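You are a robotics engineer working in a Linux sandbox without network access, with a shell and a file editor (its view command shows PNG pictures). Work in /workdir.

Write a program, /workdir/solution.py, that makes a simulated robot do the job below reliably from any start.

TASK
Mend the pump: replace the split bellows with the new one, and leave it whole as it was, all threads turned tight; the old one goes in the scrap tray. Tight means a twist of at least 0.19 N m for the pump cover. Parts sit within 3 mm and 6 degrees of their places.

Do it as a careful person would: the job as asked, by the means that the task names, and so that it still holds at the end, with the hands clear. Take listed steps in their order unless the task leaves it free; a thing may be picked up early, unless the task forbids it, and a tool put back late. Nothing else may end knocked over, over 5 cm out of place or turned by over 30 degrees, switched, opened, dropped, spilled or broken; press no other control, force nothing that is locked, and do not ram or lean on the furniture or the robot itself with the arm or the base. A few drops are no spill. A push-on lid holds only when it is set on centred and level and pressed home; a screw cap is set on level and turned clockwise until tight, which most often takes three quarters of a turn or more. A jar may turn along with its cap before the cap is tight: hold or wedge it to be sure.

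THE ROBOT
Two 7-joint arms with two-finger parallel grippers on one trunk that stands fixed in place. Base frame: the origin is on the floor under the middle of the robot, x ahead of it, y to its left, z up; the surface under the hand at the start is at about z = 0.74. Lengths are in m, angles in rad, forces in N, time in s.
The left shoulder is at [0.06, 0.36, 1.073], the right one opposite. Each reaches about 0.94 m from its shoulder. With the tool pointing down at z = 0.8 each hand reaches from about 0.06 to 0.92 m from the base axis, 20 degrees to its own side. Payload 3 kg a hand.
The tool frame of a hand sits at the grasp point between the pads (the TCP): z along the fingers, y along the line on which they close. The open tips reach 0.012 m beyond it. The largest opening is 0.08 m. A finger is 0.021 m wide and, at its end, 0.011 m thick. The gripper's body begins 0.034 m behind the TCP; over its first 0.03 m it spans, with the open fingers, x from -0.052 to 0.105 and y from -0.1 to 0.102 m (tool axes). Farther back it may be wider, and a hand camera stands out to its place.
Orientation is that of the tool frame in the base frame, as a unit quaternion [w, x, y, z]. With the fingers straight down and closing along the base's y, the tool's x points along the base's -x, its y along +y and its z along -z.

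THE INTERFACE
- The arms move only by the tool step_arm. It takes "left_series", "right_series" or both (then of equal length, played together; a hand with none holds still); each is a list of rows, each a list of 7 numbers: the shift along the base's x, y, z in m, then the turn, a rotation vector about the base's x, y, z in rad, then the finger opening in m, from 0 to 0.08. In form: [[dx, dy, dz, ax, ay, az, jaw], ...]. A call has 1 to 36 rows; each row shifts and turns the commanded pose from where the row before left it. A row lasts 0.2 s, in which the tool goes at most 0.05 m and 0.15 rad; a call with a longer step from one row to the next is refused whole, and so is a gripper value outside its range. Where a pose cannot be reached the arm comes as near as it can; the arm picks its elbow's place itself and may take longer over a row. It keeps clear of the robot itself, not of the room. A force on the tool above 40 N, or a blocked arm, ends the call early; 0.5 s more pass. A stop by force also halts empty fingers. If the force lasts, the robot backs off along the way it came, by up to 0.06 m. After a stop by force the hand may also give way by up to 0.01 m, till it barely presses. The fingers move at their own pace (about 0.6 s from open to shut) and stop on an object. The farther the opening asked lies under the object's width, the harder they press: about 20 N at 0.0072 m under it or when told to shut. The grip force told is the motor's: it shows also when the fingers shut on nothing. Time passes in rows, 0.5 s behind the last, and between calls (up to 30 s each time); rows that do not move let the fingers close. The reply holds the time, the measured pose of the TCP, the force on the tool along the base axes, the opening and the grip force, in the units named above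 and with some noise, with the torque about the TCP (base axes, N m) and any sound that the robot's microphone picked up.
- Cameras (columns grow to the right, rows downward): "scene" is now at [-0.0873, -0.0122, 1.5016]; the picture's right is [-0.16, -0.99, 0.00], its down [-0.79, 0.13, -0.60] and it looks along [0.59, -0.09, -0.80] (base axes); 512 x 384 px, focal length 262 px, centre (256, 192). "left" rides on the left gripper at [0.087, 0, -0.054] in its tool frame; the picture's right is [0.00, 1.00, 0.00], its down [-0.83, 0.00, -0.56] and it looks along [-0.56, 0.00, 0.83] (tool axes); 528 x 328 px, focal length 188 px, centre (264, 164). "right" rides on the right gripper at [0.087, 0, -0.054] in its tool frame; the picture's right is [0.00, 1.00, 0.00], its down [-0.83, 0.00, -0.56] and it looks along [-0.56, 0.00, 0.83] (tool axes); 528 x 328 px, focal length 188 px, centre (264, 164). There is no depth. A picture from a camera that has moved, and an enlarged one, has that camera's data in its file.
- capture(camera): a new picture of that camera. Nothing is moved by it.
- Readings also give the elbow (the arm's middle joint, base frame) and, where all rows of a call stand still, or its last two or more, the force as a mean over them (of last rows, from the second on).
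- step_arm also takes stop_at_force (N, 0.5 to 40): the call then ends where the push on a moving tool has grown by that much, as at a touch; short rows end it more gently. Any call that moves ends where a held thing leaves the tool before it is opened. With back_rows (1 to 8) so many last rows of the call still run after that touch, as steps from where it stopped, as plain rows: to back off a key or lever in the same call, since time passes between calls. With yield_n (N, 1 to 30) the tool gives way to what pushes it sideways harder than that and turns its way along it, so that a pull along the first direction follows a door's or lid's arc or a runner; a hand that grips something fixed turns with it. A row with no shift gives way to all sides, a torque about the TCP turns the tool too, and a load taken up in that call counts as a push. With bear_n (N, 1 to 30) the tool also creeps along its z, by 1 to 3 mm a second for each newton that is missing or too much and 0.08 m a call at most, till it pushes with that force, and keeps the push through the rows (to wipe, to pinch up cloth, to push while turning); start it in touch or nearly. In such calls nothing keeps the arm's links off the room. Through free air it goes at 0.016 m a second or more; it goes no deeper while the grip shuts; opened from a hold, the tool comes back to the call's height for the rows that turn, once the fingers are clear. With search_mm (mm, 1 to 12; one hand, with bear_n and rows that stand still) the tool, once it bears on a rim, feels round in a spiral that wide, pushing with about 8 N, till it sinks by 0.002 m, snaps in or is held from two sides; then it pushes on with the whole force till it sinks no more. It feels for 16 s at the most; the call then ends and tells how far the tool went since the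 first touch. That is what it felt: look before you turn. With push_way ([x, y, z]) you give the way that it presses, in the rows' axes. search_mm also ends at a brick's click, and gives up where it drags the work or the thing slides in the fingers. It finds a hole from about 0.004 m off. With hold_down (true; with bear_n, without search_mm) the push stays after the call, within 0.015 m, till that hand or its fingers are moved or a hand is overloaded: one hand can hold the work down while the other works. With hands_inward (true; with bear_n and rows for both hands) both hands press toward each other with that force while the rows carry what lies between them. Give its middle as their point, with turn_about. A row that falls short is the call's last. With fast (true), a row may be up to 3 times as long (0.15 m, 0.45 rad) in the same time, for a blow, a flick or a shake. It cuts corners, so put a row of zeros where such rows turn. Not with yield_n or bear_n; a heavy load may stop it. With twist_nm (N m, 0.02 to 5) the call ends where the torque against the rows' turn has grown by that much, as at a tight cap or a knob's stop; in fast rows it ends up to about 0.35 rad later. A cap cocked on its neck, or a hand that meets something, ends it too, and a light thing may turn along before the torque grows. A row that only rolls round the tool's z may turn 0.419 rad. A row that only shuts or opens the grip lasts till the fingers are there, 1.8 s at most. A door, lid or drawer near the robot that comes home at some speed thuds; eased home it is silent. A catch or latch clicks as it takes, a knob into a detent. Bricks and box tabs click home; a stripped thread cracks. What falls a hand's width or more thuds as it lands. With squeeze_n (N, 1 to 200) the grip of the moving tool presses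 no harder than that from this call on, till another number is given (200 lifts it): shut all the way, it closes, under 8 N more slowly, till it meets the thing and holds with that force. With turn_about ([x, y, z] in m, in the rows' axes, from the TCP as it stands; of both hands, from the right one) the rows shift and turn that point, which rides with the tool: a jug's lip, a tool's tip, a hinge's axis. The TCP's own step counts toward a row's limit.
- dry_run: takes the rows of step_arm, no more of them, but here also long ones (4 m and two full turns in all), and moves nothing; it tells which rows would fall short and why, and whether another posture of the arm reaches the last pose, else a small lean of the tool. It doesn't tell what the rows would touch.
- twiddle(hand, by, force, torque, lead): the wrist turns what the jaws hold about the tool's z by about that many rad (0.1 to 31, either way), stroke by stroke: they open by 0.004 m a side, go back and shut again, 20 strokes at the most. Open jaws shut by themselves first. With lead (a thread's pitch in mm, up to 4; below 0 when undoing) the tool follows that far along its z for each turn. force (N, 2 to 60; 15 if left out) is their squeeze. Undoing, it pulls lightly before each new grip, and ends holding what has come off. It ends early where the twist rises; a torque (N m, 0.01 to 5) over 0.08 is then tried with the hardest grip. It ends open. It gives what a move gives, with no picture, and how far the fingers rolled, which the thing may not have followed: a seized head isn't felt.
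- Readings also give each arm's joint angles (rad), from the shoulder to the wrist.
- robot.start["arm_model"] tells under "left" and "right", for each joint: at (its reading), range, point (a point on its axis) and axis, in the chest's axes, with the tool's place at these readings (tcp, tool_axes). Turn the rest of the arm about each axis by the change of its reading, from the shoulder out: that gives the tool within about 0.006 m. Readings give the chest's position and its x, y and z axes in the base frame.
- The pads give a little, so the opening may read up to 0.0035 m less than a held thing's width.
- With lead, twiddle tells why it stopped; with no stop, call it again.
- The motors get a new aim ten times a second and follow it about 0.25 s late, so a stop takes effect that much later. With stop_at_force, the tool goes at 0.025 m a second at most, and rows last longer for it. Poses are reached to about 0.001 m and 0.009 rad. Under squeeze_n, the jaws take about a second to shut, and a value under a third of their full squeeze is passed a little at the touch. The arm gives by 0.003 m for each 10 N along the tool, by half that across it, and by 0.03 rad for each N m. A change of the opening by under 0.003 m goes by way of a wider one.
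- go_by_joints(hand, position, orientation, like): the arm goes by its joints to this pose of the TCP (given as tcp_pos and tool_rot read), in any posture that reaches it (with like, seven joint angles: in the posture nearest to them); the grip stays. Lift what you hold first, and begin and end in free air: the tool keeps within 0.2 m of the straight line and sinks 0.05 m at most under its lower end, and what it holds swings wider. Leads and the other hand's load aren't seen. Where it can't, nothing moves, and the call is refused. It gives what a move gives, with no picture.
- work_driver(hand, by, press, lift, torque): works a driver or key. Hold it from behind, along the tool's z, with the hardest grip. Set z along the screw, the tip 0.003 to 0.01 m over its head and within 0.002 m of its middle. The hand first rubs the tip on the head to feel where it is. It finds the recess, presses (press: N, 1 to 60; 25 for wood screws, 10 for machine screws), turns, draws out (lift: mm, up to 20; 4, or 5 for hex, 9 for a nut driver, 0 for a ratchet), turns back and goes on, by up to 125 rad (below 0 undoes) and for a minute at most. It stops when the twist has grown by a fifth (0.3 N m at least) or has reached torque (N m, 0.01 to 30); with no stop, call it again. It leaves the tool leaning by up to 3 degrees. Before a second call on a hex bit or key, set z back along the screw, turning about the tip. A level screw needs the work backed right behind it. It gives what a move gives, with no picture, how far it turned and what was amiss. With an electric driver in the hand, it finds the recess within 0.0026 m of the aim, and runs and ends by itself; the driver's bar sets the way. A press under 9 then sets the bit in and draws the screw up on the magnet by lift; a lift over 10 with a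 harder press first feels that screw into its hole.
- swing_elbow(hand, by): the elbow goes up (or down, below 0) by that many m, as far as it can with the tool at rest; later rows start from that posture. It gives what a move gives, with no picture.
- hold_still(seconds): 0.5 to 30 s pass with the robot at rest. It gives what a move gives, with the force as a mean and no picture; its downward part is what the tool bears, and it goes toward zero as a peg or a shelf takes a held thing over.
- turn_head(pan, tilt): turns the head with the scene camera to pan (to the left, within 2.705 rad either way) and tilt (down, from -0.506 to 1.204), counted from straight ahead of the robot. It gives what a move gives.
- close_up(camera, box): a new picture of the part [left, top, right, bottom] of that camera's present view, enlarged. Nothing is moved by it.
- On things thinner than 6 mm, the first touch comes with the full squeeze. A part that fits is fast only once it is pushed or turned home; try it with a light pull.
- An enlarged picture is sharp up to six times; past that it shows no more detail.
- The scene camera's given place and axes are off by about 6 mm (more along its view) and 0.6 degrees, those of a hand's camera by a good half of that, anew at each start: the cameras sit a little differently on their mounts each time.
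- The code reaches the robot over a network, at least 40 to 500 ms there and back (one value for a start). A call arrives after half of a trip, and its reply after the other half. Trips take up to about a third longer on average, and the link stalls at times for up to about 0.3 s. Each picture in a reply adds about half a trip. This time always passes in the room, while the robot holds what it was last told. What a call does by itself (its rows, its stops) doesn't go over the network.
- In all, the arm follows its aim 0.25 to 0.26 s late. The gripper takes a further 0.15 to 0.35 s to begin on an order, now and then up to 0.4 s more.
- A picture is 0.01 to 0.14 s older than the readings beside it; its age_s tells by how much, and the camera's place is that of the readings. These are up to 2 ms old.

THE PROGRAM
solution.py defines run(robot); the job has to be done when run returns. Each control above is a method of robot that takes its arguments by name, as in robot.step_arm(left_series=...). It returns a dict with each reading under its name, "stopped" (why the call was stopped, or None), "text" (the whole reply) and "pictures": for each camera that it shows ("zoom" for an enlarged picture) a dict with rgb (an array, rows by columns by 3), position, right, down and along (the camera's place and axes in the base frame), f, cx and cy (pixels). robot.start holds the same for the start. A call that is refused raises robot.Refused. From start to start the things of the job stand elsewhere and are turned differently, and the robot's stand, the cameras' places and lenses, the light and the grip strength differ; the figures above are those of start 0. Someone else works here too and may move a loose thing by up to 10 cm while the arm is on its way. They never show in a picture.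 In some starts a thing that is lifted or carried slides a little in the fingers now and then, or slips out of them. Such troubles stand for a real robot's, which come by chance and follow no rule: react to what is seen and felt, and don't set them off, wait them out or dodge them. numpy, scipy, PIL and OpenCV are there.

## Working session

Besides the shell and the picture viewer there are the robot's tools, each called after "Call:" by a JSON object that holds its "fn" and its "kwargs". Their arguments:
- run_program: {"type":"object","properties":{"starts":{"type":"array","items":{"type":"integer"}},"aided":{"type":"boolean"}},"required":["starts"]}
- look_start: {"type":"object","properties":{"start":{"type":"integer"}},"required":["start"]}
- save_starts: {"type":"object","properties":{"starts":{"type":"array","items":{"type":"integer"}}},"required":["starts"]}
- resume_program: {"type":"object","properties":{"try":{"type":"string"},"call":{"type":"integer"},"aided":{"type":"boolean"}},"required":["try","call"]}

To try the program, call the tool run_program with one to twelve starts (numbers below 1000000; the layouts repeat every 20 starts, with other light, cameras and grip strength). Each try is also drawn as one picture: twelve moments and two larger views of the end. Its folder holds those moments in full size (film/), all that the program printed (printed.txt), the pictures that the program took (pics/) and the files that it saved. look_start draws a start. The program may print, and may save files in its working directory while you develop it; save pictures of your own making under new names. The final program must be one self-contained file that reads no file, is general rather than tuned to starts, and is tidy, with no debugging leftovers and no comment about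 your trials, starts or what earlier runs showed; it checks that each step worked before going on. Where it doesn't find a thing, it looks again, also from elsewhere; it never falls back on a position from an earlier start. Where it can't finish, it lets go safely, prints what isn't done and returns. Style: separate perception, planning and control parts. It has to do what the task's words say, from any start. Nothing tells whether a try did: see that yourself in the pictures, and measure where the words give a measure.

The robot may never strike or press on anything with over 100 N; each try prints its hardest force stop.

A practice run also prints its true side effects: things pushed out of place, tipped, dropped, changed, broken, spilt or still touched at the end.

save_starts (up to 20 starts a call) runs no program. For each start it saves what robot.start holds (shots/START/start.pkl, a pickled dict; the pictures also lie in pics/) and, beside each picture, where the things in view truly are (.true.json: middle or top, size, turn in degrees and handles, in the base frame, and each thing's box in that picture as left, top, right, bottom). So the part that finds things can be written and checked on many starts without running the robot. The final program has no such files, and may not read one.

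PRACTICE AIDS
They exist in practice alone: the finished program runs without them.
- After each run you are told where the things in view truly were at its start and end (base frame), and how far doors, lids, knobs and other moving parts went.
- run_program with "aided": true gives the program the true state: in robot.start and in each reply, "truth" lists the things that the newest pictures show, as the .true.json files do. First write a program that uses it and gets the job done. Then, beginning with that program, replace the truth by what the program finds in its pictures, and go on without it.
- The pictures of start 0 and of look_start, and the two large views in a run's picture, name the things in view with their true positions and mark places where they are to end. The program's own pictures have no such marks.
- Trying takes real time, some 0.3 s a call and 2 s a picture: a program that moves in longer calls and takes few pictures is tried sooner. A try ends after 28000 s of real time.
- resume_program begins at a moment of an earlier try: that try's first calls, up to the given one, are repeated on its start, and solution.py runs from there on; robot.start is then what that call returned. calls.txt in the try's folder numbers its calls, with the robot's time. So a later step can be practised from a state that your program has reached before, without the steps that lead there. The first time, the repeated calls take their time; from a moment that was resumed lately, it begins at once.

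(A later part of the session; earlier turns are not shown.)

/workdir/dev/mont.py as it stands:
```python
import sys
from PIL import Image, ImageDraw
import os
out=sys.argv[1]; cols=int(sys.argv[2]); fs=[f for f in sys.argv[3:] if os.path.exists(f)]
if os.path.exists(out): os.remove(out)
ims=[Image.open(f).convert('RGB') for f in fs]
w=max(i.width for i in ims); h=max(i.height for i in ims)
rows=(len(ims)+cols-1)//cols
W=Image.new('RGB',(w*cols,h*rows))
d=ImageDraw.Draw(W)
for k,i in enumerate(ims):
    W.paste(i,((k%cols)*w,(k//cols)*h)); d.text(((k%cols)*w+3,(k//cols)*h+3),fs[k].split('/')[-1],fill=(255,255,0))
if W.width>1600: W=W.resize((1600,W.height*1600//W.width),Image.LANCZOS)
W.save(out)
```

```bash
cd /workdir && cat src/d_planning.py src/e_control.py
```

```text
# ======================================================================================================================
# Planning
# ======================================================================================================================

REACH = 0.77  # from the shoulder, with the fingers down
YAWS = (0.0, 0.5, -0.5, 1.0, -1.0, 1.57, -1.57, 2.1, -2.1, 2.6, -2.6, 3.0, -3.0)
ROOM = 6 * MM  # wanted between the hand and other things


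class Bench:
    """What is known of the things on the bench."""

    def __init__(self, pump, mat, tray, new_bellows):
        self.housing, self.mat, self.tray = Body(HOUSING, pump.foot), mat, tray
        self.height = pump.foot[2] - STAND
        self.parts = {part: self.seat(part) for part in (OLD_BELLOWS, *INSIDE)}
        self.parts[COVER] = self.seat(COVER).moved(-THREAD * UP)
        self.parts[NEW_BELLOWS] = new_bellows
        self.taken = []  # places that turned out not to be free

    def seat(self, part):
        return Body(part.shape, self.housing.at(part.seat))

    def bodies(self, but=None):
        return [self.housing, self.tray] + [body for part, body in self.parts.items() if part is not but]

    def in_pump(self, point):
        return flat_distance(point, self.housing.foot) < HOUSING.radius

    def in_tray(self, body):
        local = body.relative(self.tray.foot, self.tray.frame)
        return np.all(np.abs(local.middle[:2]) < TRAY.inner - 0.03) and local.lowest < TRAY.floor + 4 * MM

    def is_seated(self, part):
        body, seat = self.parts[part], self.seat(part)
        play = 1.2 * MM if part is NEW_BELLOWS else 2.6 * MM
        return (flat_distance(body.middle, seat.middle) < play and abs(body.middle[2] - seat.middle[2]) < 2 * MM
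                and body.tilt < 0.06)

    def travel_height(self):
        """For the TCP of an empty hand."""
        return max(self.height + 0.125, max(body.highest for body in self.bodies()) + 0.03)

    def carry_height(self, part):
        """For the lowest point of a carried part."""
        return max(body.highest for body in self.bodies(but=part)) + 14 * MM

    def clearance(self, points, but):
        """The least distance from the points to the bench and to the things on it, each taken as a cylinder."""
        gaps = [points[:, 2] - self.height + ROOM - 1.5 * MM]
        pump = flat_distance(points, self.housing.foot)
        gaps.append(np.maximum(np.abs(pump - 0.0585) - 2 * MM, points[:, 2] - self.housing.highest))
        gaps.append(np.maximum(np.abs(pump - 0.085) - 0.025, points[:, 2] - self.height - 0.047))  # pegs and spout
        local = np.abs((points - self.tray.foot) @ self.tray.frame)[:, :2]
        gaps.append(np.maximum(np.abs((local - TRAY.outer).max(axis=1)) - 3 * MM, points[:, 2] - self.tray.highest))
        inside = self.in_pump(but[1].middle)
        for part, body in self.parts.items():
            if part is not but[0] and not (inside and self.in_pump(body.middle)):
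                radius = body.shape.radius + body.shape.height / 2 * np.sin(body.tilt)
                gaps.append(np.maximum(flat_distance(points, body.middle) - radius, points[:, 2] - body.highest))
        return np.min(gaps)

    def free_places(self, part, arms):
        """Places on the bench for the part that all these arms reach, best first: on the mat, far from other things."""
        steps = span(0.4, 0.01)
        points = at_height(self.housing.foot, self.height) + grid(steps, steps, [0])
        local = np.abs((points - self.mat.foot) @ self.mat.frame)[:, :2]
        radius = max(part.shape.radius, 0.03)
        inset = MAT.inner - local - radius - 0.015
        things = [body for body in self.bodies(but=part) + self.taken if not self.in_pump(body.middle)]
        gap = np.min([flat_distance(points, body.middle) - body.shape.radius for body in things], axis=0) - radius
        from_pump = flat_distance(points, self.housing.foot)
        usable = (inset[:, 0] > 0) & (gap > 0.012) & (from_pump > radius + 0.13)
        for arm in arms:
            usable &= flat_distance(points, arm.shoulder) < REACH - 0.02
        wish = self.mat.foot + self.mat.frame @ [*PARKING[part], 0]
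        cost = (flat_distance(points, wish) + (inset[:, 1] < 0) + 3 * np.maximum(0.03 - gap, 0)
                + 3 * np.maximum(0.18 - from_pump, 0))
        return points[usable][np.argsort(cost[usable])]


# Where each part is best laid, from the middle of the mat: the flat ones on the side away from the pump.
PARKING = {COVER: (0.07, -0.055), PLATE: (-0.07, -0.07), BUTTON: (0.085, 0.055), VALVE: (0.0, 0.035),
           SPRING: (-0.075, 0.035), OLD_BELLOWS: (0.0, 0.08), NEW_BELLOWS: (0.0, 0.08)}


def hand_points(opening):
    """Points on the fingers and on the near face of the gripper and its camera, in the tool frame."""
    sides = np.outer([-1, 1], opening / 2 + np.array([0, 0.012])).ravel()
    return np.vstack([grid([-0.009, 0, 0.009], sides, [0.012, 0.0, -0.017]),
                      grid(span(0.052, 0.013), span(0.102, 0.017), [-0.034]),
                      grid([0.07, 0.09, 0.105], span(0.03, 0.015), [-0.034])])


def hand_poses(bench, part, body, grips, yaw_range):
    """Tool poses for the part at the body's place, best first; each grip is a pose of the part in the tool frame."""
    options = []
    for rank, grip in enumerate(grips):
        base = turning(DOWN @ grip.axis, body.axis) @ DOWN
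        for yaw in YAWS:
            frame = rotation(body.axis * yaw) @ base
            position = body.foot - frame @ grip.foot
            heading = np.arctan2(-frame[0, 1], frame[1, 1])
            if yaw_range[0] < heading < yaw_range[1] and frame[2, 2] < -0.5:
                room = bench.clearance(position + hand_points(part.opening) @ frame.T, (part, body))
                options.append((100 * max(ROOM - room, 0) + 0.3 * rank + 0.1 * abs(heading), position, frame))
    return [option[1:] for option in sorted(options, key=lambda option: option[0])]


def grips_for(part):
    """Ways to hold the part: along its axis, or leaning about the line on which the fingers close."""
    grips = []
    for lean in (0.0, 0.35, -0.35):
        frame = rotation(Y * lean) @ DOWN
        grips.append(Body(part.shape, -frame[:, 2] * (part.hold + 0.007 * abs(lean)), frame))
    return grips


# ======================================================================================================================
# Control
# ======================================================================================================================

class Arm:
    """One arm with its gripper: its readings, and the pose that it was last told to take."""

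    def __init__(self, robot, side):
        self.robot, self.side = robot, side
        model = robot.start['arm_model'][side]
        self.shoulder, self.wrist_range = np.add(robot.start['chest position'], model['point'][0]), model['range'][6]
        self.rest = np.array([0.42, 0.49 * np.sign(self.shoulder[1]), 1.05])
        self.read(robot.start)
        self.aim, self.aim_frame, self.jaw = self.position, self.frame, 0.08

    def read(self, reply):
        self.position = np.array(reply[f'{self.side}_tcp_pos'])
        self.frame = Rotation.from_quat(np.roll(reply[f'{self.side}_tool_rot'], -1)).as_matrix()
        self.opening, self.wrist = reply[f'{self.side}_opening'], reply[f'{self.side}_joint angles'][6]

    def fingers(self):
        return Body(Fingers(self.opening), self.position, self.frame)

    def reaches(self, *points):
        return all(flat_distance(point, self.shoulder) < REACH for point in points)

    def yaw_range(self):
        """The turns about the vertical, counted from DOWN, that the wrist allows hereabouts."""
        straight = self.wrist + np.arctan2(-self.frame[0, 1], self.frame[1, 1])
        return max(straight - self.wrist_range[1] + 0.2, -3.05), min(straight - self.wrist_range[0] - 0.2, 3.05)

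    def rows(self, shift, turn, step, turn_step):
        count = max(1, int(np.ceil(max(np.linalg.norm(shift) / step, np.linalg.norm(turn) / turn_step))))
        return [[float(value) for value in (*shift / count, *turn / count, self.jaw)]] * count

    def play(self, shift=0 * UP, turn=0 * UP, step=0.04, turn_step=0.13, **options):
        """Shifts and turns the tool in even rows; returns why it was stopped, if it was."""
        rows = self.rows(shift, turn, step, turn_step)
        for first in range(0, len(rows), 36):
            reply = self.robot.step_arm(**{f'{self.side}_series': rows[first:first + 36]}, **options)
            self.read(reply)
            if reply['stopped']:
                break
        if reply['stopped'] and "on the row's line" in reply['text']:
            self.aim = self.aim + unit(shift) * ((self.position - self.aim) @ unit(shift))
        elif reply['stopped'] or 'out of reach' in reply['text']:
            self.aim, self.aim_frame = self.position, self.frame
        else:
            self.aim, self.aim_frame = self.aim + shift, rotation(turn) @ self.aim_frame
        return reply['stopped']

    def move(self, position, frame=None, step=0.04):
        """A move through free air."""
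        turn = 0 * UP if frame is None else rotation_vector(frame @ self.aim_frame.T)
        if np.linalg.norm(position - self.aim) < 0.2 * MM and np.linalg.norm(turn) < 0.002:
            return
        stopped = self.play(position - self.aim, turn, step)
        if stopped:
            raise Trouble(f'the {self.side} arm was stopped: {stopped}')
        if np.linalg.norm(position - self.position) > 0.012:
            raise Trouble(f'the {self.side} arm does not reach {np.round(position, 3)}')

    def can_take(self, position, frame):
        rows = self.rows(position - self.aim, rotation_vector(frame @ self.aim_frame.T), 0.1, 0.5)
        return 'fall short' not in self.robot.dry_run(**{f'{self.side}_series': rows})['text']

    def settle(self, position, tolerance=0.5 * MM):
        """Takes out what the last move has left between the measured position and this one."""
        for _ in range(5):
            error = position - self.position
            if np.abs(error * [1, 1, 0.5]).max() < tolerance:
                break
            self.move(self.aim + 0.7 * error)

    def rise(self, z, step=0.04):
        if self.aim[2] < z:
            self.move(at_height(self.aim, z), step=step)

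    def travel(self, position, frame, height):
        """Goes to a pose by way of this height at least."""
        if flat_distance(position, self.aim) > 0.02:
            self.rise(min(height, position[2]) if position[2] >= height else height)
            self.move(at_height(position, max(position[2], height)), frame)
        self.move(position, frame)

    def feel(self, shift, force, step):
        """Shifts the tool until it touches something; returns whether it did."""
        stopped = self.play(shift, step=step, stop_at_force=force)
        if stopped and 'left the' in stopped:
            raise Trouble(stopped)
        return bool(stopped)

    def roll(self, angle):
        stopped = self.play(turn=UP * angle, turn_step=0.4) if abs(angle) > 0.01 else None
        if stopped:
            raise Trouble(f'the {self.side} wrist was stopped: {stopped}')

    def close(self, force):
        self.jaw = 0.0
        self.play(squeeze_n=force)

    def open(self, width):
        self.jaw = width
        self.play()
```

```bash
cd /workdir && cat src/f_job.py dev/tail.py
```

```text
# ======================================================================================================================
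# The job
# ======================================================================================================================

STROKE = 3.0  # of the wrist on the cover
TIGHT = 0.3  # N m; the cover needs 0.19
ATTEMPTS = 8

Load = namedtuple('Load', 'part grip')  # a part in the hand, and its pose in the tool frame


class Mender:
    def __init__(self, robot):
        self.robot = robot
        self.right, self.left = Arm(robot, 'right'), Arm(robot, 'left')
        self.cameras = {arm: HandCamera(robot, arm) for arm in (self.right, self.left)}
        self.scene = Camera(robot, 'scene')
        self.arm, self.load, self.bench = self.right, None, None

    def steps(self):
        steps = [('find the pump, the mat, the tray and the new bellows', self.survey),
                 ('unscrew the cover', self.unscrew)]
        steps += [(f'take the {part.name} off', lambda part=part: self.take_off(part))
                  for part in (COVER, *INSIDE[::-1])]
        steps += [('put the split bellows in the scrap tray', self.scrap)]
        steps += [(f'put the {part.name} in', lambda part=part: self.put_in(part)) for part in (NEW_BELLOWS, *INSIDE)]
        return steps + [('screw the cover on tight', self.close_pump),
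                        ('make sure that the split bellows lies in the tray', self.scrap)]

    # ---- Getting to know the bench

    def survey(self):
        for arm in (self.left, self.right):
            arm.move(arm.rest, DOWN)
        pump = self.spot_pump()
        mat, tray, bellows = (self.spot(shape, pump) for shape in (MAT, TRAY, BELLOWS))
        self.arm.travel(pump.top + 0.13 * UP, DOWN, pump.top[2] + 0.13)
        near = measure(self.cameras[self.arm].close_up(pump.top, 0.11), [pump], 0.04, [])
        if near.body is None:
            raise Trouble('the hand camera does not see the pump')
        exact = self.calibrate_on(Body(CLOSED_PUMP, at_height(near.body.foot, pump.foot[2])), [])
        self.scene.offset = (pump.foot - exact.foot) * [1, 1, 0]
        self.bench = Bench(exact, *(body.moved(exact.foot - pump.foot) for body in (mat, tray, bellows)))

    def spot_pump(self):
        for pan in (-0.1, -0.6, 0.4, -0.1):
            self.robot.turn_head(pan=pan, tilt=0.9)
            poses = tiled([Body(CLOSED_PUMP, [0.6, 0, BENCH_HEIGHT + STAND])], 0.6, 0.1)
            for guess in scan(self.scene.capture(), poses, 0.1, [], count=5, coarseness=1):
                fit = measure(self.scene.close_up(guess.top, 0.2), [guess], 0.02, [])
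                if fit.support >= SEEN:
                    return Body(CLOSED_PUMP, at_height(guess.foot, guess.foot[2]))
        raise Trouble('the pump is not to be seen')

    def spot(self, shape, pump):
        """Finds a thing on the bench near the pump with the scene camera."""
        poses = tiled(Body(shape, at_height(pump.foot, BENCH_HEIGHT)).spun(), 0.45, 0.15)
        for aside in (0.0, 0.2, -0.2):
            view = self.scene.close_up(pump.foot + aside * Y, 0.36 if aside == 0 else 0.3)
            fit = best_fit(view, scan(view, poses, 0.15, [pump], count=3, coarseness=2.2), [pump])
            if fit.body and best_fit(view, [fit.body], [pump], (X, Y, UP)).support >= SEEN:
                return fit.body
        raise Trouble('something is not to be seen')

    def calibrate_on(self, body, others):
        """Looks at the body from five poses to learn the errors of the hand's camera; returns its true place."""
        arm, camera = self.arm, self.cameras[self.arm]
        for _ in range(3):
            arm.jaw = 0.08
            arm.travel(body.top + 0.13 * UP, DOWN, body.top[2] + 0.08)
            yaw, lean = self.first_yaw(), rotation(-0.5 * np.sign(arm.shoulder[1]) * X)
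            poses = [(0.13, DOWN), (0.08, lean @ DOWN)]
            poses += [(height, rotation(UP * (yaw + turn)) @ DOWN) for height, turn in ((0.04, 0), (0.07, 1.5), (0.06, 3))]
            views, places = [], []
            for height, frame in poses:
                arm.move(body.top - frame[:, 2] * height, frame)
                views.append(camera.close_up(body.top - 0.01 * UP, 0.075))
                places.append(camera.place())
            arm.roll(-yaw - 3)
            fit = camera.learn(views, places, body, others)
            if camera.calibrated:
                return fit.body
        raise Trouble(f'the {arm.side} camera could not be calibrated')

    def first_yaw(self):
        """Where a stroke of the wrist can begin."""
        lowest, highest = self.arm.yaw_range()
        return float(np.clip(0.0, lowest, highest - STROKE))

    # ---- Looking

    def use(self, arm):
        """Changes hands."""
        if arm is not self.arm:
            self.arm.travel(self.arm.rest, DOWN, self.bench.travel_height() + 0.05)
            self.arm = arm
        if not self.cameras[arm].calibrated and arm.reaches(self.bench.housing.foot):
            self.calibrate_on(self.bench.housing, list(self.bench.parts.values()))

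    def hover(self, body):
        """Brings the empty hand over the body, or as near as it reaches."""
        bench, arm = self.bench, self.arm
        beyond = max(flat_distance(body.middle, arm.shoulder) - REACH, 0)
        position = body.middle + unit((arm.shoulder - body.middle) * [1, 1, 0]) * beyond
        arm.travel(at_height(position, max(body.highest + 0.06, bench.travel_height())), DOWN, bench.travel_height())

    def in_view(self, but=None):
        """The things that may hide a part from the hand's camera."""
        bodies = self.bench.bodies(but) + [self.arm.fingers()]
        return bodies + [self.load.grip.carried(self.arm.position, self.arm.frame)] if self.load else bodies

    def close_up(self, body):
        return self.cameras[self.arm].close_up(body.middle, max(body.shape.radius + 0.012, 0.038))

    def find(self, part):
        """Looks for the part where it is thought to be, then all around; returns it as it is now."""
        bench, believed = self.bench, self.bench.parts[part]
        self.hover(believed)
        view = self.close_up(believed)
        fit = measure(view, believed.spun(), 0.012, self.in_view(part))
        if fit.support < SEEN:
            fit = self.search(part)
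        elif bench.in_pump(fit.body.middle):
            self.follow_guides(view, part, fit.body)
        bench.parts[part] = fit.body
        return fit.body

    def follow_guides(self, view, part, body):
        """Notes how the parts under this one have shifted."""
        self.bench.parts[part] = body
        if part is PLATE and self.bench.in_pump(self.bench.parts[NEW_BELLOWS].middle):
            fit = measure(view, [self.bench.parts[NEW_BELLOWS]], 4 * MM, self.in_view(NEW_BELLOWS))
            if fit.support >= SEEN:
                self.bench.parts[NEW_BELLOWS] = fit.body

    def search(self, part):
        bench, believed = self.bench, self.bench.parts[part]
        tile = float(np.clip(4 * part.shape.radius, 0.045, 0.12))
        shifts = sorted(grid(span(0.24, 2 * tile), span(0.24, 2 * tile), [0]), key=np.linalg.norm)
        for shift in shifts:
            standing = Body(part.shape, at_height(believed.middle + shift, bench.height))
            if flat_distance(standing.foot, self.arm.position) > 0.14:
                self.hover(standing)
            view = self.cameras[self.arm].close_up(standing.middle, 1.2 * tile + part.shape.radius)
            poses = tiled(standing.spun()[::2], tile, tile / 2)
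            for guess in scan(view, poses, tile / 2, self.in_view(part), count=3, coarseness=1.5):
                if rated(view, refine([view], guess, self.in_view(part), (X, Y)), self.in_view(part)).support > 0.35:
                    self.hover(guess)
                    fit = measure(self.close_up(guess), guess.spun(), 0.012, self.in_view(part))
                    if fit.support >= SEEN:
                        return fit
        raise Trouble(f'the {part.name} is not to be found')

    def find_tray(self):
        bench = self.bench
        for camera, half in ((self.cameras[self.arm], 0.02), (self.scene, 0.15), (self.cameras[self.arm], 0.15)):
            view = camera.close_up(bench.tray.middle, half + 0.1)
            others = [body for body in self.in_view() if body is not bench.tray]
            poses = [bench.tray] if half < 0.05 else tiled(bench.tray.spun(), half, 0.05)
            fit = best_fit(view, scan(view, poses, min(half, 0.05), others, coarseness=3), others)
            if fit.support >= SEEN:
                bench.tray = fit.body
                return
        raise Trouble('the scrap tray is not to be found')

    def check_load(self):
        """Measures how the part lies in the fingers now; returns whether it could be made out."""
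        arm, (part, grip) = self.arm, self.load
        if arm.opening < part.width / 2:
            raise Trouble(f'the {part.name} is no longer in the hand')
        expected = grip.carried(arm.position, arm.frame)
        view = self.cameras[arm].close_up(expected.middle, max(part.shape.radius + 0.01, 0.024))
        fit = measure_held(view, expected, arm.fingers())
        if fit.support >= SEEN - 0.05:
            self.load = Load(part, fit.body.relative(arm.position, arm.frame))
        return fit.support >= SEEN - 0.05

    # ---- Handling

    def choose_pose(self, part, body, grips):
        for position, frame in hand_poses(self.bench, part, body, grips, self.arm.yaw_range())[:12]:
            plain = self.arm.reaches(position) and np.allclose(frame, DOWN, atol=0.1)
            if plain or self.arm.can_take(position, frame):
                return position, frame
        raise Trouble(f'the {self.arm.side} hand has no pose for the {part.name}')

    def pick(self, part):
        """Takes hold of the part, which has just been found."""
        arm, body = self.arm, self.bench.parts[part]
        position, frame = self.choose_pose(part, body, grips_for(part))
        arm.jaw = part.opening
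        way = frame[:, 2] * (body.highest - position[2] + 0.022)
        arm.travel(position - way, frame, arm.aim[2])
        arm.settle(position - way, 1.5 * MM)
        if arm.feel(position - arm.position, 6, 0.005):
            raise Trouble(f'the fingers touched something on the way to the {part.name}')
        near = Body(part.near, body.foot, body.frame)
        view = self.cameras[arm].close_up(body.middle, max(part.shape.radius + 0.01, 0.024))
        fit = measure(view, near.spun(), 5 * MM, self.in_view(part))
        if fit.support < SEEN - 0.05:
            raise Trouble(f'the {part.name} is not between the fingers')
        arm.settle(position + fit.body.middle - body.middle, 0.7 * MM)
        arm.close(part.squeeze)
        grip = fit.body.relative(arm.position, arm.frame)
        self.load = Load(part, grip.moved(-grip.middle[1] * Y))
        del self.bench.parts[part]
        if abs(arm.opening - part.width) > 3.5 * MM:
            self.let_go()
            raise Trouble(f'the fingers did not close on the {part.name} as they should')

    def held(self):
        return self.load.grip.carried(self.arm.position, self.arm.frame)

    def lift(self):
        """Raises the load until it clears everything on the bench."""
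        for _ in range(3):
            missing = self.bench.carry_height(self.load.part) - self.held().lowest
            if missing < 3 * MM:
                break
            self.arm.move(self.arm.aim + missing * UP, step=0.015)
            self.check_load()

    def carry(self, place):
        """Brings the load over the place, upright; returns whether its pose in the fingers is known."""
        self.lift()
        grip = self.load.grip
        frame = turning(DOWN @ grip.axis, UP) @ DOWN
        self.arm.move(at_height(place, self.bench.carry_height(self.load.part)) - frame @ grip.foot, frame, 0.03)
        return self.check_load()

    def lower(self, place, entry):
        """Lowers the load toward the place until it touches; returns how high over the place it has stopped."""
        arm, (part, grip) = self.arm, self.load
        position, frame = self.choose_pose(part, Body(part.shape, place), [grip])
        above = position + (entry + 3 * MM) * UP
        arm.move(at_height(position, max(arm.aim[2], above[2])), frame, 0.03)
        touched = arm.aim[2] > above[2] + 2 * MM and arm.feel((above[2] - arm.position[2]) * UP, 3, 0.005)
        for height, down in ((entry + 3 * MM, entry), (3 * MM, 8 * MM)):
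            if not touched:
                arm.settle(place - arm.frame @ grip.foot + height * UP)
                touched = arm.feel(-down * UP, 3, 0.002)
        return self.held().foot[2] - place[2]

    def let_go(self):
        part, body = self.load.part, self.held()
        self.arm.open(part.opening)
        self.bench.parts[part], self.load = Body(part.shape, body.foot, body.frame), None

    def park(self, arms):
        """Stands the load on a free place that these arms reach."""
        bench, part = self.bench, self.load.part
        for _ in range(ATTEMPTS):
            places = bench.free_places(part, arms)
            if not len(places):
                break
            standing = Body(part.shape, places[0])
            self.carry(standing.foot)
            view = self.cameras[self.arm].close_up(standing.foot, part.shape.radius + 0.03)
            if looks_empty(view, standing, self.in_view()) and self.lower(standing.foot, 5 * MM) < 4 * MM:
                self.let_go()
                return
            bench.taken.append(Body(VALVE.shape, standing.foot))
        raise Trouble(f'there is no free place for the {part.name}')

    def recover(self):
        """After trouble: notes a load that has fallen, parks one that is still held, and backs the hand off."""
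        arm = self.arm
        if self.load:
            arm.play()
            if arm.opening < self.load.part.width / 2:
                self.let_go()
            else:
                self.park([arm])
        arm.move(arm.aim - arm.aim_frame[:, 2] * 0.03)
        arm.rise(self.bench.travel_height())

    def transfer(self, part, is_done, destination, deliver):
        """Moves a part, as often as it takes, until it is seen to be where it belongs."""
        last = None
        for _ in range(ATTEMPTS):
            try:
                self.use(self.arm_for(self.bench.parts[part].middle, destination()))
                self.find(part)
                if is_done():
                    return
                if self.arm is self.arm_for(self.bench.parts[part].middle, destination()):
                    self.pick(part)
                    if self.arm.reaches(destination()):
                        deliver()
                    else:
                        self.park([self.left, self.right])
                    self.find(part)
                    if is_done():
                        return
            except Trouble as trouble:
                print(f'Once more: {trouble}.')
                last = trouble
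                self.recover()
        raise Trouble(f'the {part.name} did not get to its place ({last})')

    def arm_for(self, source, destination):
        """The arm that reaches both places, or else the one nearer to the first."""
        for arm in (self.right, self.left):
            if arm.reaches(source, destination):
                return arm
        return min((self.right, self.left), key=lambda arm: flat_distance(source, arm.shoulder))

    # ---- The steps

    def take_off(self, part):
        bench = self.bench
        self.transfer(part, lambda: flat_distance(bench.parts[part].middle, bench.housing.foot) > 0.11,
                      lambda: bench.mat.foot, lambda: self.park([self.arm]))

    def scrap(self):
        bench = self.bench

        def deliver():
            for _ in range(3):
                place = bench.tray.at(TRAY.floor)
                self.carry(place)
                self.find_tray()
                if flat_distance(place, bench.tray.foot) < 0.03:
                    if self.lower(bench.tray.at(TRAY.floor), 5 * MM) > 4 * MM:
                        raise Trouble('the split bellows did not go down into the tray')
                    return self.let_go()
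            raise Trouble('the scrap tray does not stay in its place')

        def is_done():
            if flat_distance(bench.parts[OLD_BELLOWS].middle, bench.tray.foot) > 0.12:
                return False
            self.find_tray()
            return bench.in_tray(bench.parts[OLD_BELLOWS])

        self.transfer(OLD_BELLOWS, is_done, lambda: bench.tray.foot, deliver)

    def put_in(self, part):
        bench = self.bench

        def deliver():
            guide = bench.parts[GUIDES[part]] if part in GUIDES else bench.housing
            place = at_height(guide.top, bench.seat(part).foot[2])
            if not self.carry(place):
                raise Trouble(f'it is not clear how the {part.name} lies in the fingers')
            if self.lower(place, part.entry) > part.entry - 4 * MM:
                raise Trouble(f'the {part.name} did not go in')
            self.let_go()

        self.transfer(part, lambda: bench.is_seated(part), lambda: bench.housing.foot, deliver)

    def stroke(self, cover, turn, **options):
        """Takes the cover by its collar and turns it along its thread; returns the turn made and why it stopped."""
        arm = self.arm
        arm.move(cover.top + 2 * MM * UP)
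        arm.settle(cover.top + 2 * MM * UP, 0.7 * MM)
        arm.close(40)
        if abs(arm.opening - COVER.width) > 3.5 * MM:
            arm.open(COVER.opening)
            raise Trouble('the fingers did not close on the collar of the cover')
        before = arm.wrist
        stopped = arm.play(UP * PITCH * turn / (2 * np.pi), UP * turn, **options)
        made = before - arm.wrist
        arm.open(COVER.opening)
        arm.move(arm.aim + 3 * MM * UP)
        return made, stopped

    def unscrew(self):
        bench, arm = self.bench, self.arm
        loose = bench.seat(COVER)
        for _ in range(3):
            cover = bench.parts[COVER]
            self.hover(cover)
            yaw = self.first_yaw()
            arm.jaw = COVER.opening
            arm.move(cover.top + 0.015 * UP, rotation(UP * yaw) @ DOWN)
            for _ in range(3):
                made, _ = self.stroke(cover, STROKE, turn_step=0.25)
                cover = cover.moved(UP * min(PITCH * made / (2 * np.pi), loose.foot[2] - cover.foot[2]))
                arm.roll(-made)
            bench.parts[COVER] = cover
            if self.find(COVER).foot[2] > loose.foot[2] - MM:
                return
        raise Trouble('the cover does not come loose')

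    def tighten(self):
        """Screws the cover down until the twist rises; returns whether it then sits level at the thread's end."""
        bench, arm = self.bench, self.arm
        cover, yaw, total = bench.parts[COVER], self.first_yaw() + STROKE, 0.0
        arm.jaw = COVER.opening
        arm.move(cover.top + 0.015 * UP)
        arm.roll(yaw)
        for _ in range(5):
            made, stopped = self.stroke(cover, -STROKE, turn_step=0.1, twist_nm=TIGHT)
            total -= made
            cover = cover.moved(UP * max(PITCH * made / (2 * np.pi), bench.seat(COVER).foot[2] - THREAD - cover.foot[2]))
            if stopped:
                break
            arm.roll(-made)
        bench.parts[COVER] = cover
        arm.move(arm.aim + 0.02 * UP)
        cover = self.find(COVER)
        depth = bench.seat(COVER).foot[2] - cover.foot[2]
        return stopped and 'twist' in stopped and total > 2 * np.pi and depth > THREAD - 1.5 * MM and cover.tilt < 0.04

    def close_pump(self):
        for _ in range(3):
            self.put_in(COVER)
            if self.tighten():
                return
            self.unscrew()
            self.take_off(COVER)
        raise Trouble('the cover does not come tight')

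    def withdraw(self):
        """Puts down what is held, as well as may be, and takes the hand away."""
        if self.bench:
            try:
                self.recover()
            except (Trouble, self.robot.Refused) as trouble:
                print(f'The hand could not be cleared as planned: {trouble}.')
                if self.load:
                    self.arm.play(-0.15 * UP, step=0.004, stop_at_force=3)
                    self.let_go()
        self.arm.play(UP * max(BENCH_HEIGHT + 0.2 - self.arm.aim[2], 0))
        self.arm.play(self.arm.rest - self.arm.aim, rotation_vector(DOWN @ self.arm.aim_frame.T))


def run(robot):
    mender = Mender(robot)
    steps = mender.steps()
    try:
        while steps:
            steps[0][1]()
            steps.pop(0)
        print('The pump is mended.')
    except (Trouble, robot.Refused) as trouble:
        print(f'Gave up: {trouble}. Not done: {"; ".join(name for name, _ in steps)}.')
    mender.withdraw()


# DEV LOGGING
import time as _time, functools as _ft, pickle as _pk
_log = open('log.txt', 'w'); _S = {'n': 0, 'clock': 0, 'truth': None, 'views': 0}
def _p(*a):
    print('[%d %.0f]' % (_S['n'], _S['clock']), *a, file=_log, flush=True)
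def _b(b):
    if b is None: return None
    return '(%.4f %.4f %.4f tilt %.1f)' % (*b.foot, np.degrees(b.tilt))
class _Rec:
    def __init__(s, r): s._r = r; s.start = r.start; s.Refused = r.Refused
    def __getattr__(s, k):
        f = getattr(s._r, k)
        def g(**kw):
            o = f(**kw); _S['n'] += 1; _S['clock'] = o.get('clock', _S['clock'])
            if o.get('truth'): _S['truth'] = o['truth']
            if k == 'dry_run': _p('DRY', o['text'][:300])
            if k == 'step_arm':
                h = 'left' if 'left_series' in kw else 'right'
                extra = [l for l in o['text'].split('\n') if not l.startswith(('left_', 'right_', 'clock', 'chest', 'head pan', 'left joints allow', 'right joints allow', 'stops so far'))]
                F = np.linalg.norm(o[h + '_force'])
                if extra or F > 6: _p('   step', o[h + '_tcp_pos'], 'F', o[h + '_force'], 'T', o[h + '_wrist_torque'], 'op', o[h + '_opening'], ' | '.join(extra)[:260])
            return o
        return g
def _wrap(name, fmt):
    f = globals()[name]
    def g(*a, **k):
        t = _time.process_time(); r = f(*a, **k); _p('  ', name, fmt(r, *a), '%.1fs' % (_time.process_time() - t)); return r
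    globals()[name] = g
_wrap('measure', lambda r, v, poses, *a: '%s sup %.2f d %s' % (_b(r.body), r.support, r.body and np.round((r.body.middle - poses[0].middle) * 1000, 1)))
_wrap('measure_held', lambda r, v, e, f: '%s sup %.2f slide %s' % (_b(r.body), r.support, r.body and np.round((r.body.middle - e.middle) * 1000, 1)))
_wrap('looks_empty', lambda r, v, b, o: '%s %s' % (r, _b(b)))
_wrap('calibrate', lambda r, v, *a: '%s sup %.2f mount %s' % (_b(r.body), r.support, np.round(v[0].mount * 1000, 1)))
def _wrapm(name, after=None):
    f = getattr(Mender, name)
    def g(self, *a, **k):
        _p(name.upper(), *[x.name for x in a if isinstance(x, Part)], self.arm.side)
        try: r = f(self, *a, **k)
        except Trouble as t:
            _p('  TROUBLE in', name, t); raise
        if after: _p('   ->', name, after(self, r, *a))
        return r
    setattr(Mender, name, g)
def _truth(part):
    for t in _S['truth'] or []:
        if t['name'] == part.name and 'centre' in t: return 'truth', t['centre'], t['tilt']
for _n in ('take_off', 'put_in', 'scrap', 'search', 'recover', 'unscrew', 'park'): _wrapm(_n)
_wrapm('find', lambda s, r, part: (np.round(r.middle, 4).tolist(), _truth(part)))
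_wrapm('pick', lambda s, r, part: ('op', s.arm.opening, 'grip', _b(s.load.grip), 'yaw', np.round(rotation_vector(s.arm.frame @ DOWN.T), 2).tolist()))
_wrapm('lower', lambda s, r, place, e: ('gap %.1f' % (r * 1000), 'off', np.round((s.held().foot - place)[:2] * 1000, 1).tolist()))
_wrapm('stroke', lambda s, r, *a: (round(r[0], 2), r[1]))
_wrapm('tighten', lambda s, r: r)
_wrapm('find_tray', lambda s, r: _b(s.bench.tray))
_wrapm('survey', lambda s, r: [_b(b) for b in (s.bench.housing, s.bench.mat, s.bench.tray, s.bench.parts[NEW_BELLOWS])])
_run = run
def run(robot):
    _run(_Rec(robot)); _p('END')
```

Call:
{"fn": "run_program", "kwargs": {"starts": [0], "aided": true}}

```text
start 0: the program ran to its end; ended at 292 s after 182 calls; force stops 0; side effects: none; picture: runs/014_start0/film.png
truly, at the start (base frame, m): new bellows middle [0.561, -0.054, 0.763], turned -6.0 degrees; pump button middle [0.48, -0.22, 0.818], turned -90.0 degrees; pump cover middle [0.48, -0.22, 0.814], turned -90.0 degrees; scrap tray top [0.408, -0.026, 0.744], turned -92.0 degrees; leaflet middle [0.761, -0.082, 0.873], turned -83.0 degrees; scrap tray middle [0.408, -0.026, 0.755], turned -92.0 degrees; pump lid housing middle [0.47, -0.22, 0.779], turned -90.0 degrees
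truly, at the end (base frame, m): new bellows middle [0.561, -0.054, 0.763], turned -6.0 degrees; pressure plate middle [0.409, 0.131, 0.747], turned -89.0 degrees; vent valve middle [0.491, -0.419, 0.754], turned -90.0 degrees; valve spring middle [0.421, -0.43, 0.75], turned -32.0 degrees; pump button middle [0.577, -0.399, 0.752], turned 0.0 degrees; pump cover middle [0.56, -0.52, 0.753], turned 65.0 degrees; split bellows middle [0.48, -0.22, 0.778], turned -89.0 degrees; scrap tray top [0.408, -0.026, 0.744], turned -92.0 degrees; pump lid housing middle [0.47, -0.22, 0.779], turned -89.0 degrees; spare stopper middle [0.45, -0.75, 0.755], turned 90.0 degrees
truly, parts that move: cream spares box left inner wall turns from 90 (shut) to 0 (open) degrees: 0 at the start, 0 to 0 on the way, 0 at the end; cream spares box left wall top turns from 90 (shut) to 0 (open) degrees: 0 at the start, 0 to 0 on the way, 0 at the end; cream spares box left back ear turns from 90 (shut) to 0 (open) degrees: 0 at the start, 0 to 0 on the way, 0 at the end; cream spares box left outer wall turns from 90 (shut) to 0 (open) degrees: -0 at the start, -0 to -0 on the way, -0 at the end; cream spares box left lid wing turns from 90 (shut) to 0 (open) degrees: 0 at the start, 0 to 0 on the way, 0 at the end; cream spares box left front ear turns from 90 (shut) to 0 (open) degrees: -0 at the start, -0 to -0 on the way, -0 at the end
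Once more: there is no free place for the pressure plate.
Gave up: there is no free place for the pressure plate. Not done: take the pressure plate off; put the split bellows in the scrap tray; put the new bellows in; put the pressure plate in; put the vent valve in; put the valve spring in; put the pump button in; screw the cover on tight; make sure that the split bellows lies in the tray.
The hand could not be cleared as planned: there is no free place for the pressure plate.
```

```bash
cd /workdir/runs/014_start0 && ls . pics | head -80 && cat log.txt
```

```text
.:
calls.txt
film
film.png
log.txt
pics
printed.txt
solution.py

pics:
000_left.json
000_left.png
000_right.json
000_right.png
000_scene.json
000_scene.png
005_scene.json
005_scene.png
006_zoom.json
006_zoom.png
007_zoom.json
007_zoom.png
008_zoom.json
008_zoom.png
010_zoom.json
010_zoom.png
013_zoom.json
013_zoom.png
016_zoom.json
016_zoom.png
018_zoom.json
018_zoom.png
020_zoom.json
020_zoom.png
023_zoom.json
023_zoom.png
025_zoom.json
025_zoom.png
063_zoom.json
063_zoom.png
065_zoom.json
065_zoom.png
070_zoom.json
070_zoom.png
074_zoom.json
074_zoom.png
077_zoom.json
077_zoom.png
078_zoom.json
078_zoom.png
092_zoom.json
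092_zoom.png
095_zoom.json
095_zoom.png
099_zoom.json
099_zoom.png
105_zoom.json
105_zoom.png
107_zoom.json
107_zoom.png
108_zoom.json
108_zoom.png
121_zoom.json
121_zoom.png
123_zoom.json
123_zoom.png
126_zoom.json
126_zoom.png
130_zoom.json
130_zoom.png
132_zoom.json
132_zoom.png
133_zoom.json
133_zoom.png
148_zoom.json
148_zoom.png
150_zoom.json
150_zoom.png
153_zoom.json
153_zoom.png
[0 0] SURVEY right
[5 6]    measure (0.4842 -0.2138 0.7500 tilt 0.0) sup 0.75 d [ 0.9 -0.5  0. ] 0.2s
[10 34]    measure (0.4808 -0.2207 0.7500 tilt 0.0) sup 0.79 d [-2.5 -7.4  0. ] 0.4s
[21 48]    calibrate (0.4801 -0.2201 0.7499 tilt 0.0) sup 0.74 mount [ 0.   0.1 -0.6  0.3  5.8  2. ] 1.0s
[21 48]    -> survey ['(0.4801 -0.2201 0.7499 tilt 0.0)', '(0.4908 -0.4638 0.7399 tilt 0.0)', '(0.4099 -0.0291 0.7399 tilt 0.0)', '(0.5634 -0.0547 0.7399 tilt 0.0)']
[21 48] UNSCREW right
[23 52] STROKE right
[33 64]    -> stroke (2.8, None)
[34 66] STROKE right
[40 76]    -> stroke (2.8, None)
[41 78] STROKE right
[47 87]    -> stroke (2.77, None)
[48 89] FIND pump cover right
[50 90]    measure (0.4805 -0.2198 0.8059 tilt 0.0) sup 0.77 d [0.4 0.3 0. ] 0.5s
[50 90]    -> find ([0.4805, -0.2198, 0.8191], ('truth', [0.48, -0.22, 0.819], 0))
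[50 90] TAKE_OFF pump cover right
[50 90] FIND pump cover right
[52 92]    measure (0.4804 -0.2195 0.8059 tilt 0.0) sup 0.75 d [-0.1  0.2  0. ] 0.7s
[52 92]    -> find ([0.4804, -0.2195, 0.8191], ('truth', [0.48, -0.22, 0.819], 0))
[52 92] PICK pump cover right
[56 96]    measure (0.4804 -0.2197 0.8065 tilt 0.2) sup 0.68 d [-0.1 -0.1  0.6] 0.5s
[58 100]    -> pick ('op', 0.0571, 'grip', '(-0.0008 0.0000 0.0273 tilt 179.7)', 'yaw', [-0.0, 0.0, -0.0])
[58 100] PARK right
[60 101]    measure_held (0.4813 -0.2200 0.8451 tilt 0.1) sup 0.69 slide [-0.1 -0.1 -0.1] 0.4s
[62 105]    measure_held (0.5588 -0.5213 0.8459 tilt 0.2) sup 0.73 slide [-0.   0.1 -0.5] 0.4s
[63 105]    looks_empty True (0.5601 -0.5201 0.7399 tilt 0.0) 1.5s
[63 105] LOWER right
[72 120]    step [0.56, -0.5206, 0.7678] F [0.3, -0.2, -0.8] T [0.01, -0.01, -0.03] op 0.0571 stopped in row 4 (right hand): the force on the tool changed by as much as was asked; the commanded pose now lies on the row's line, as far along as the tool got
[72 120]    -> lower ('gap 0.0', 'off', [0.5, -0.5])
[73 121] FIND pump cover right
[75 122]    measure (0.5598 -0.5205 0.7399 tilt 0.2) sup 0.79 d [-0.8  0.1  0. ] 0.5s
[75 122]    -> find ([0.5598, -0.5205, 0.7532], ('truth', [0.56, -0.52, 0.753], 0))
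[75 122] TAKE_OFF pump button right
[75 122] FIND pump button right
[77 126]    measure (0.4806 -0.2204 0.8059 tilt 0.0) sup 0.78 d [ 0.5 -0.3  0. ] 1.5s
[77 126]    -> find ([0.4806, -0.2204, 0.8181], ('truth', [0.481, -0.22, 0.818], 0))
[77 126] PICK pump button right
[81 132]    measure (0.4808 -0.2202 0.8059 tilt 0.0) sup 0.73 d [0.2 0.2 0. ] 1.1s
[84 136]    -> pick ('op', 0.0433, 'grip', '(-0.0001 0.0000 0.0179 tilt 179.9)', 'yaw', [-0.0, 0.0, -0.0])
[84 136] PARK right
[86 138]    measure_held (0.4804 -0.2198 0.8392 tilt 0.0) sup 0.78 slide [ 0.  -0.1  0.4] 0.5s
[88 141]    measure_held (0.5785 -0.4002 0.8397 tilt 0.0) sup 0.77 slide [-0.5 -0.4 -0.1] 0.7s
[89 141]    looks_empty True (0.5801 -0.4001 0.7399 tilt 0.0) 0.8s
[89 141] LOWER right
[90 141] DRY every row is in reach
[96 155]    step [0.5797, -0.3999, 0.7579] F [0.0, -0.3, -0.7] T [-0.03, -0.03, -0.01] op 0.0433 stopped in row 3 (right hand): the force on the tool changed by as much as was asked; the commanded pose now lies on the row's line, as far along as the tool got
[96 155]    -> lower ('gap 0.4', 'off', [0.1, -0.2])
[97 156] FIND pump button right
[99 160]    measure (0.5772 -0.3991 0.7403 tilt 0.1) sup 0.78 d [-3.   1.2  0. ] 0.9s
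[99 160]    -> find ([0.5773, -0.3991, 0.7526], ('truth', [0.577, -0.399, 0.752], 0))
[99 160] TAKE_OFF valve spring right
[99 160] FIND valve spring right
[101 163]    measure (0.4806 -0.2201 0.8039 tilt 0.0) sup 0.69 d [ 0.4 -0.   0. ] 1.3s
[101 163]    -> find ([0.4806, -0.2201, 0.8139], ('truth', [0.481, -0.22, 0.814], 0))
[101 163] PICK valve spring right
[104 168]    measure (0.4807 -0.2202 0.8039 tilt 0.0) sup 0.61 d [ 0.2 -0.1  0. ] 3.1s
[105 173]    -> pick ('op', 0.0135, 'grip', '(-0.0001 0.0000 0.0160 tilt 180.0)', 'yaw', [0.0, 0.0, -0.0])
[105 173] PARK right
[107 174]    measure_held (0.4800 -0.2202 0.8364 tilt 0.0) sup 0.63 slide [-0.3  0.1  0. ] 0.7s
[109 177]    measure_held (0.4197 -0.4314 0.8355 tilt 0.1) sup 0.58 slide [ 0.  -0.3 -0.1] 0.7s
[110 177]    looks_empty True (0.4201 -0.4301 0.7399 tilt 0.0) 0.4s
[110 177] LOWER right
[111 177] DRY every row is in reach
[120 193]    step [0.4203, -0.4298, 0.7559] F [-0.1, 0.1, -0.2] T [0.01, 0.0, 0.0] op 0.0136 stopped in row 4 (right hand): the force on the tool changed by as much as was asked; the commanded pose now lies on the row's line, as far along as the tool got
[120 193]    -> lower ('gap -0.0', 'off', [0.2, 0.1])
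[121 194] FIND valve spring right
[123 197]    measure (0.4211 -0.4295 0.7399 tilt 0.3) sup 0.76 d [0.8 0.5 0. ] 1.6s
[123 197]    -> find ([0.4212, -0.4295, 0.7499], ('truth', [0.421, -0.43, 0.75], 0))
[123 197] TAKE_OFF vent valve right
[123 197] FIND vent valve right
[125 201]    measure (0.4807 -0.2208 0.7929 tilt 0.0) sup 0.85 d [ 0.5 -0.7  0. ] 1.2s
[125 201]    -> find ([0.4807, -0.2208, 0.8074], ('truth', [0.48, -0.221, 0.807], 0))
[125 201] PICK vent valve right
[128 206]    measure (0.4810 -0.2208 0.7929 tilt 0.0) sup 0.81 d [ 0.3 -0.1  0. ] 1.3s
[130 211]    -> pick ('op', 0.0071, 'grip', '(0.0006 -0.0000 0.0265 tilt 179.9)', 'yaw', [0.0, -0.0, -0.0])
[130 211] PARK right
[132 212]    measure_held (0.4799 -0.2196 0.8226 tilt 0.1) sup 0.70 slide [ 0.  -0.2  0.3] 0.6s
[134 215]    measure_held (0.4889 -0.4186 0.8215 tilt 0.1) sup 0.69 slide [-0.1 -0.5 -0.4] 0.6s
[135 215]    looks_empty True (0.4901 -0.4201 0.7399 tilt 0.0) 0.7s
[135 215] LOWER right
[144 229]    step [0.4914, -0.4197, 0.7664] F [-0.1, -0.3, 0.4] T [-0.01, -0.03, -0.01] op 0.0071 stopped in row 4 (right hand): the force on the tool changed by as much as was asked; the commanded pose now lies on the row's line, as far along as the tool got
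[144 229]    -> lower ('gap -0.1', 'off', [0.7, -0.3])
[145 230] FIND vent valve right
[147 231]    measure (0.4911 -0.4196 0.7398 tilt 0.0) sup 0.83 d [0.3 0.8 0. ] 0.7s
[147 231]    -> find ([0.4911, -0.4196, 0.7543], ('truth', [0.491, -0.419, 0.754], 0))
[147 231] TAKE_OFF pressure plate right
[147 231] FIND pressure plate right
[149 234]    measure (0.4800 -0.2204 0.7849 tilt 0.0) sup 0.92 d [-0.2 -0.4  0. ] 0.8s
[149 234]    -> find ([0.48, -0.2204, 0.7919], ('truth', [0.48, -0.22, 0.792], 0))
[149 234] PICK pressure plate right
[152 238]    measure (0.4796 -0.2206 0.7849 tilt 0.0) sup 0.87 d [-0.4 -0.1  0. ] 0.8s
[153 241]    -> pick ('op', 0.0454, 'grip', '(0.0001 -0.0000 0.0174 tilt 179.9)', 'yaw', [0.0, -0.0, -0.0])
[153 241] PARK right
[155 242]    measure_held (0.4799 -0.2193 0.8221 tilt 0.0) sup 0.72 slide [ 0.5 -0.1  0.6] 0.5s
[157 246]    measure_held (0.4196 -0.5290 0.8207 tilt 0.0) sup 0.78 slide [-0.2 -0.  -0.3] 0.7s
[158 246]    looks_empty False (0.4201 -0.5301 0.7399 tilt 0.0) 1.6s
[160 250]    measure_held (0.4205 -0.6201 0.8216 tilt 0.0) sup 0.74 slide [ 0.1 -0.4  0. ] 0.5s
[161 250]    looks_empty False (0.4201 -0.6201 0.7399 tilt 0.0) 1.6s
[163 254]    measure_held (0.4898 -0.6200 0.8210 tilt 0.0) sup 0.77 slide [-0.1  0.8  0.1] 0.5s
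[164 254]    looks_empty False (0.4901 -0.6201 0.7399 tilt 0.0) 1.7s
[166 262]    measure_held (0.5504 0.0693 0.8196 tilt 0.1) sup 0.71 slide [-0.  -0.2  0.2] 0.5s
[167 262]    looks_empty False (0.5501 0.0699 0.7399 tilt 0.0) 1.5s
[169 266]    measure_held (0.4796 0.1302 0.8216 tilt 0.1) sup 0.76 slide [-0.2  0.4 -0.3] 0.5s
[170 266]    looks_empty False (0.4801 0.1299 0.7399 tilt 0.0) 1.5s
[172 270]    measure_held (0.5701 0.1609 0.8214 tilt 0.1) sup 0.75 slide [ 0.5 -0.3  0.5] 0.5s
[173 270]    looks_empty False (0.5701 0.1599 0.7399 tilt 0.0) 1.8s
[175 275]    measure_held (0.4094 0.1304 0.8203 tilt 0.1) sup 0.78 slide [-0.7  0.4 -0. ] 0.5s
[176 275]    looks_empty False (0.4101 0.1299 0.7399 tilt 0.0) 1.5s
[176 275]   TROUBLE in park there is no free place for the pressure plate
[176 275] RECOVER right
[177 279] PARK right
[177 279]   TROUBLE in park there is no free place for the pressure plate
[177 279]   TROUBLE in recover there is no free place for the pressure plate
[177 279]   TROUBLE in take_off there is no free place for the pressure plate
[177 279] RECOVER right
[178 280] PARK right
[178 280]   TROUBLE in park there is no free place for the pressure plate
[178 280]   TROUBLE in recover there is no free place for the pressure plate
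[179 285]    step [0.4086, 0.1305, 0.7567] F [-0.1, 0.0, -0.3] T [-0.01, 0.02, 0.04] op 0.0454 stopped in row 22 (right hand): the force on the tool changed by as much as was asked; the commanded pose now lies on the row's line, as far along as the tool got
[182 292] END
```

View /workdir/runs/014_start0/film.png

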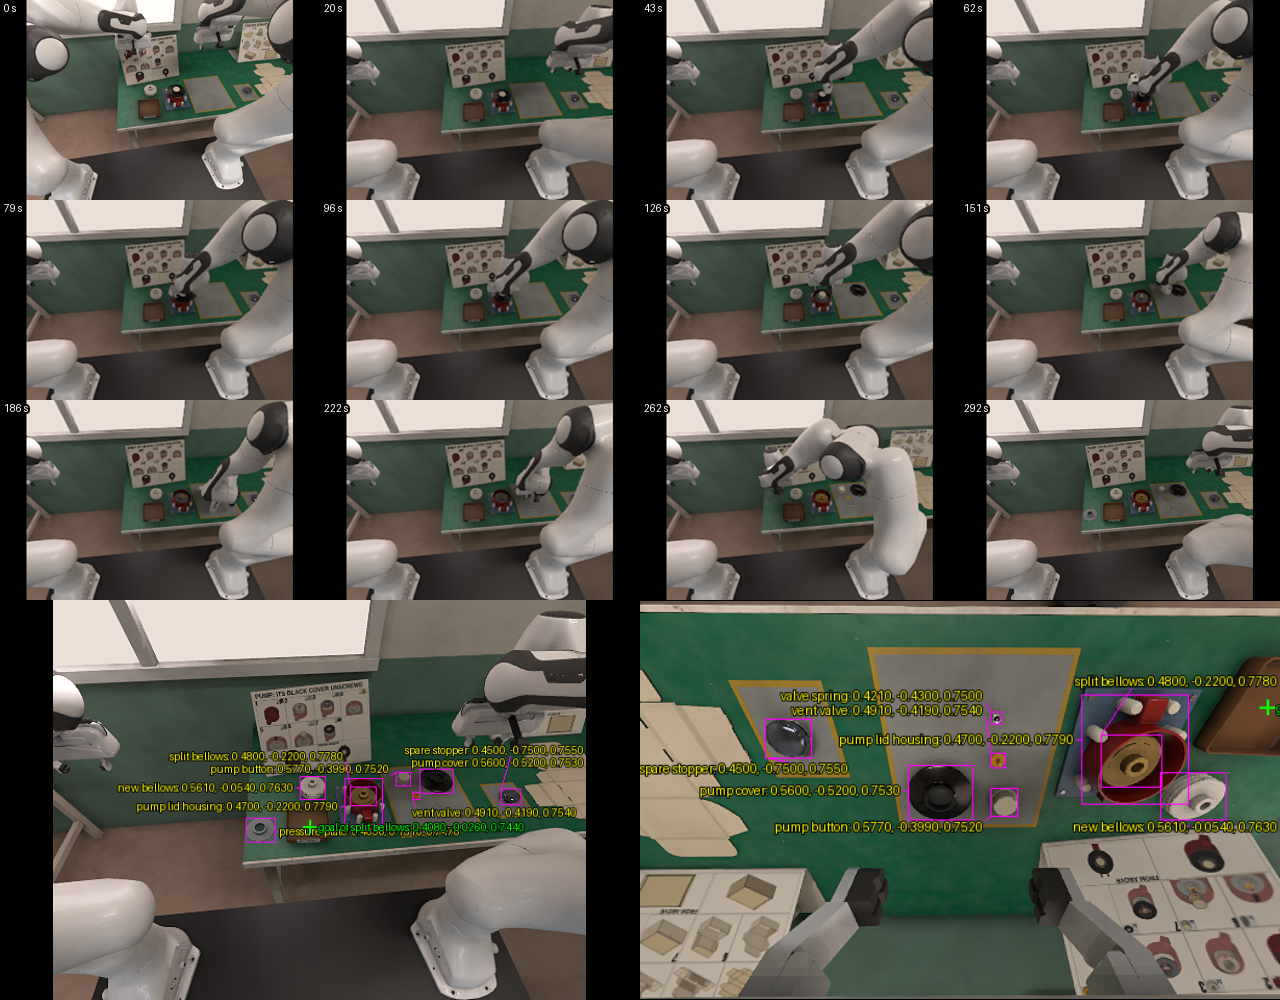

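```bash
cd /workdir/runs/014_start0 && ls pics | grep png | tail -24 | tr '\n' ' '; grep -n -i zoom calls.txt | tail -3; tail -40 calls.txt | cut -c1-160
```

```text
148_zoom.png 150_zoom.png 153_zoom.png 158_zoom.png 160_zoom.png 161_zoom.png 174_zoom.png 177_zoom.png 180_zoom.png 183_zoom.png 185_zoom.png 186_zoom.png 189_zoom.png 190_zoom.png 192_zoom.png 193_zoom.png 196_zoom.png 197_zoom.png 199_zoom.png 200_zoom.png 202_zoom.png 203_zoom.png 205_zoom.png 206_zoom.png 143 227.3 s step_arm
144 228.7 s step_arm
145 230.0 s step_arm
146 231.3 s step_arm
147 231.5 s close_up
148 234.2 s step_arm
149 234.4 s close_up
150 236.5 s step_arm
151 237.9 s step_arm
152 238.1 s close_up
153 240.7 s step_arm
154 242.0 s step_arm
155 242.2 s close_up
156 245.6 s step_arm
157 245.8 s close_up
158 246.8 s close_up
159 249.9 s step_arm
160 250.1 s close_up
161 250.9 s close_up
162 253.9 s step_arm
163 254.1 s close_up
164 254.9 s close_up
165 262.2 s step_arm
166 262.4 s close_up
167 263.2 s close_up
168 266.3 s step_arm
169 266.5 s close_up
170 267.3 s close_up
171 270.4 s step_arm
172 270.6 s close_up
173 271.4 s close_up
174 275.2 s step_arm
175 275.4 s close_up
176 276.1 s close_up
177 278.6 s step_arm
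178 279.5 s step_arm
179 284.7 s step_arm
180 286.0 s step_arm
181 287.7 s step_arm
182 291.6 s step_arm
```

```bash
cd /workdir/runs/014_start0/pics && python3 ../../../dev/mont.py /workdir/m1.png 4 078_zoom.png 108_zoom.png 133_zoom.png 161_zoom.png 186_zoom.png 190_zoom.png 193_zoom.png 197_zoom.png 200_zoom.png 203_zoom.png 206_zoom.png 185_zoom.png
```

```text
(no output)
```

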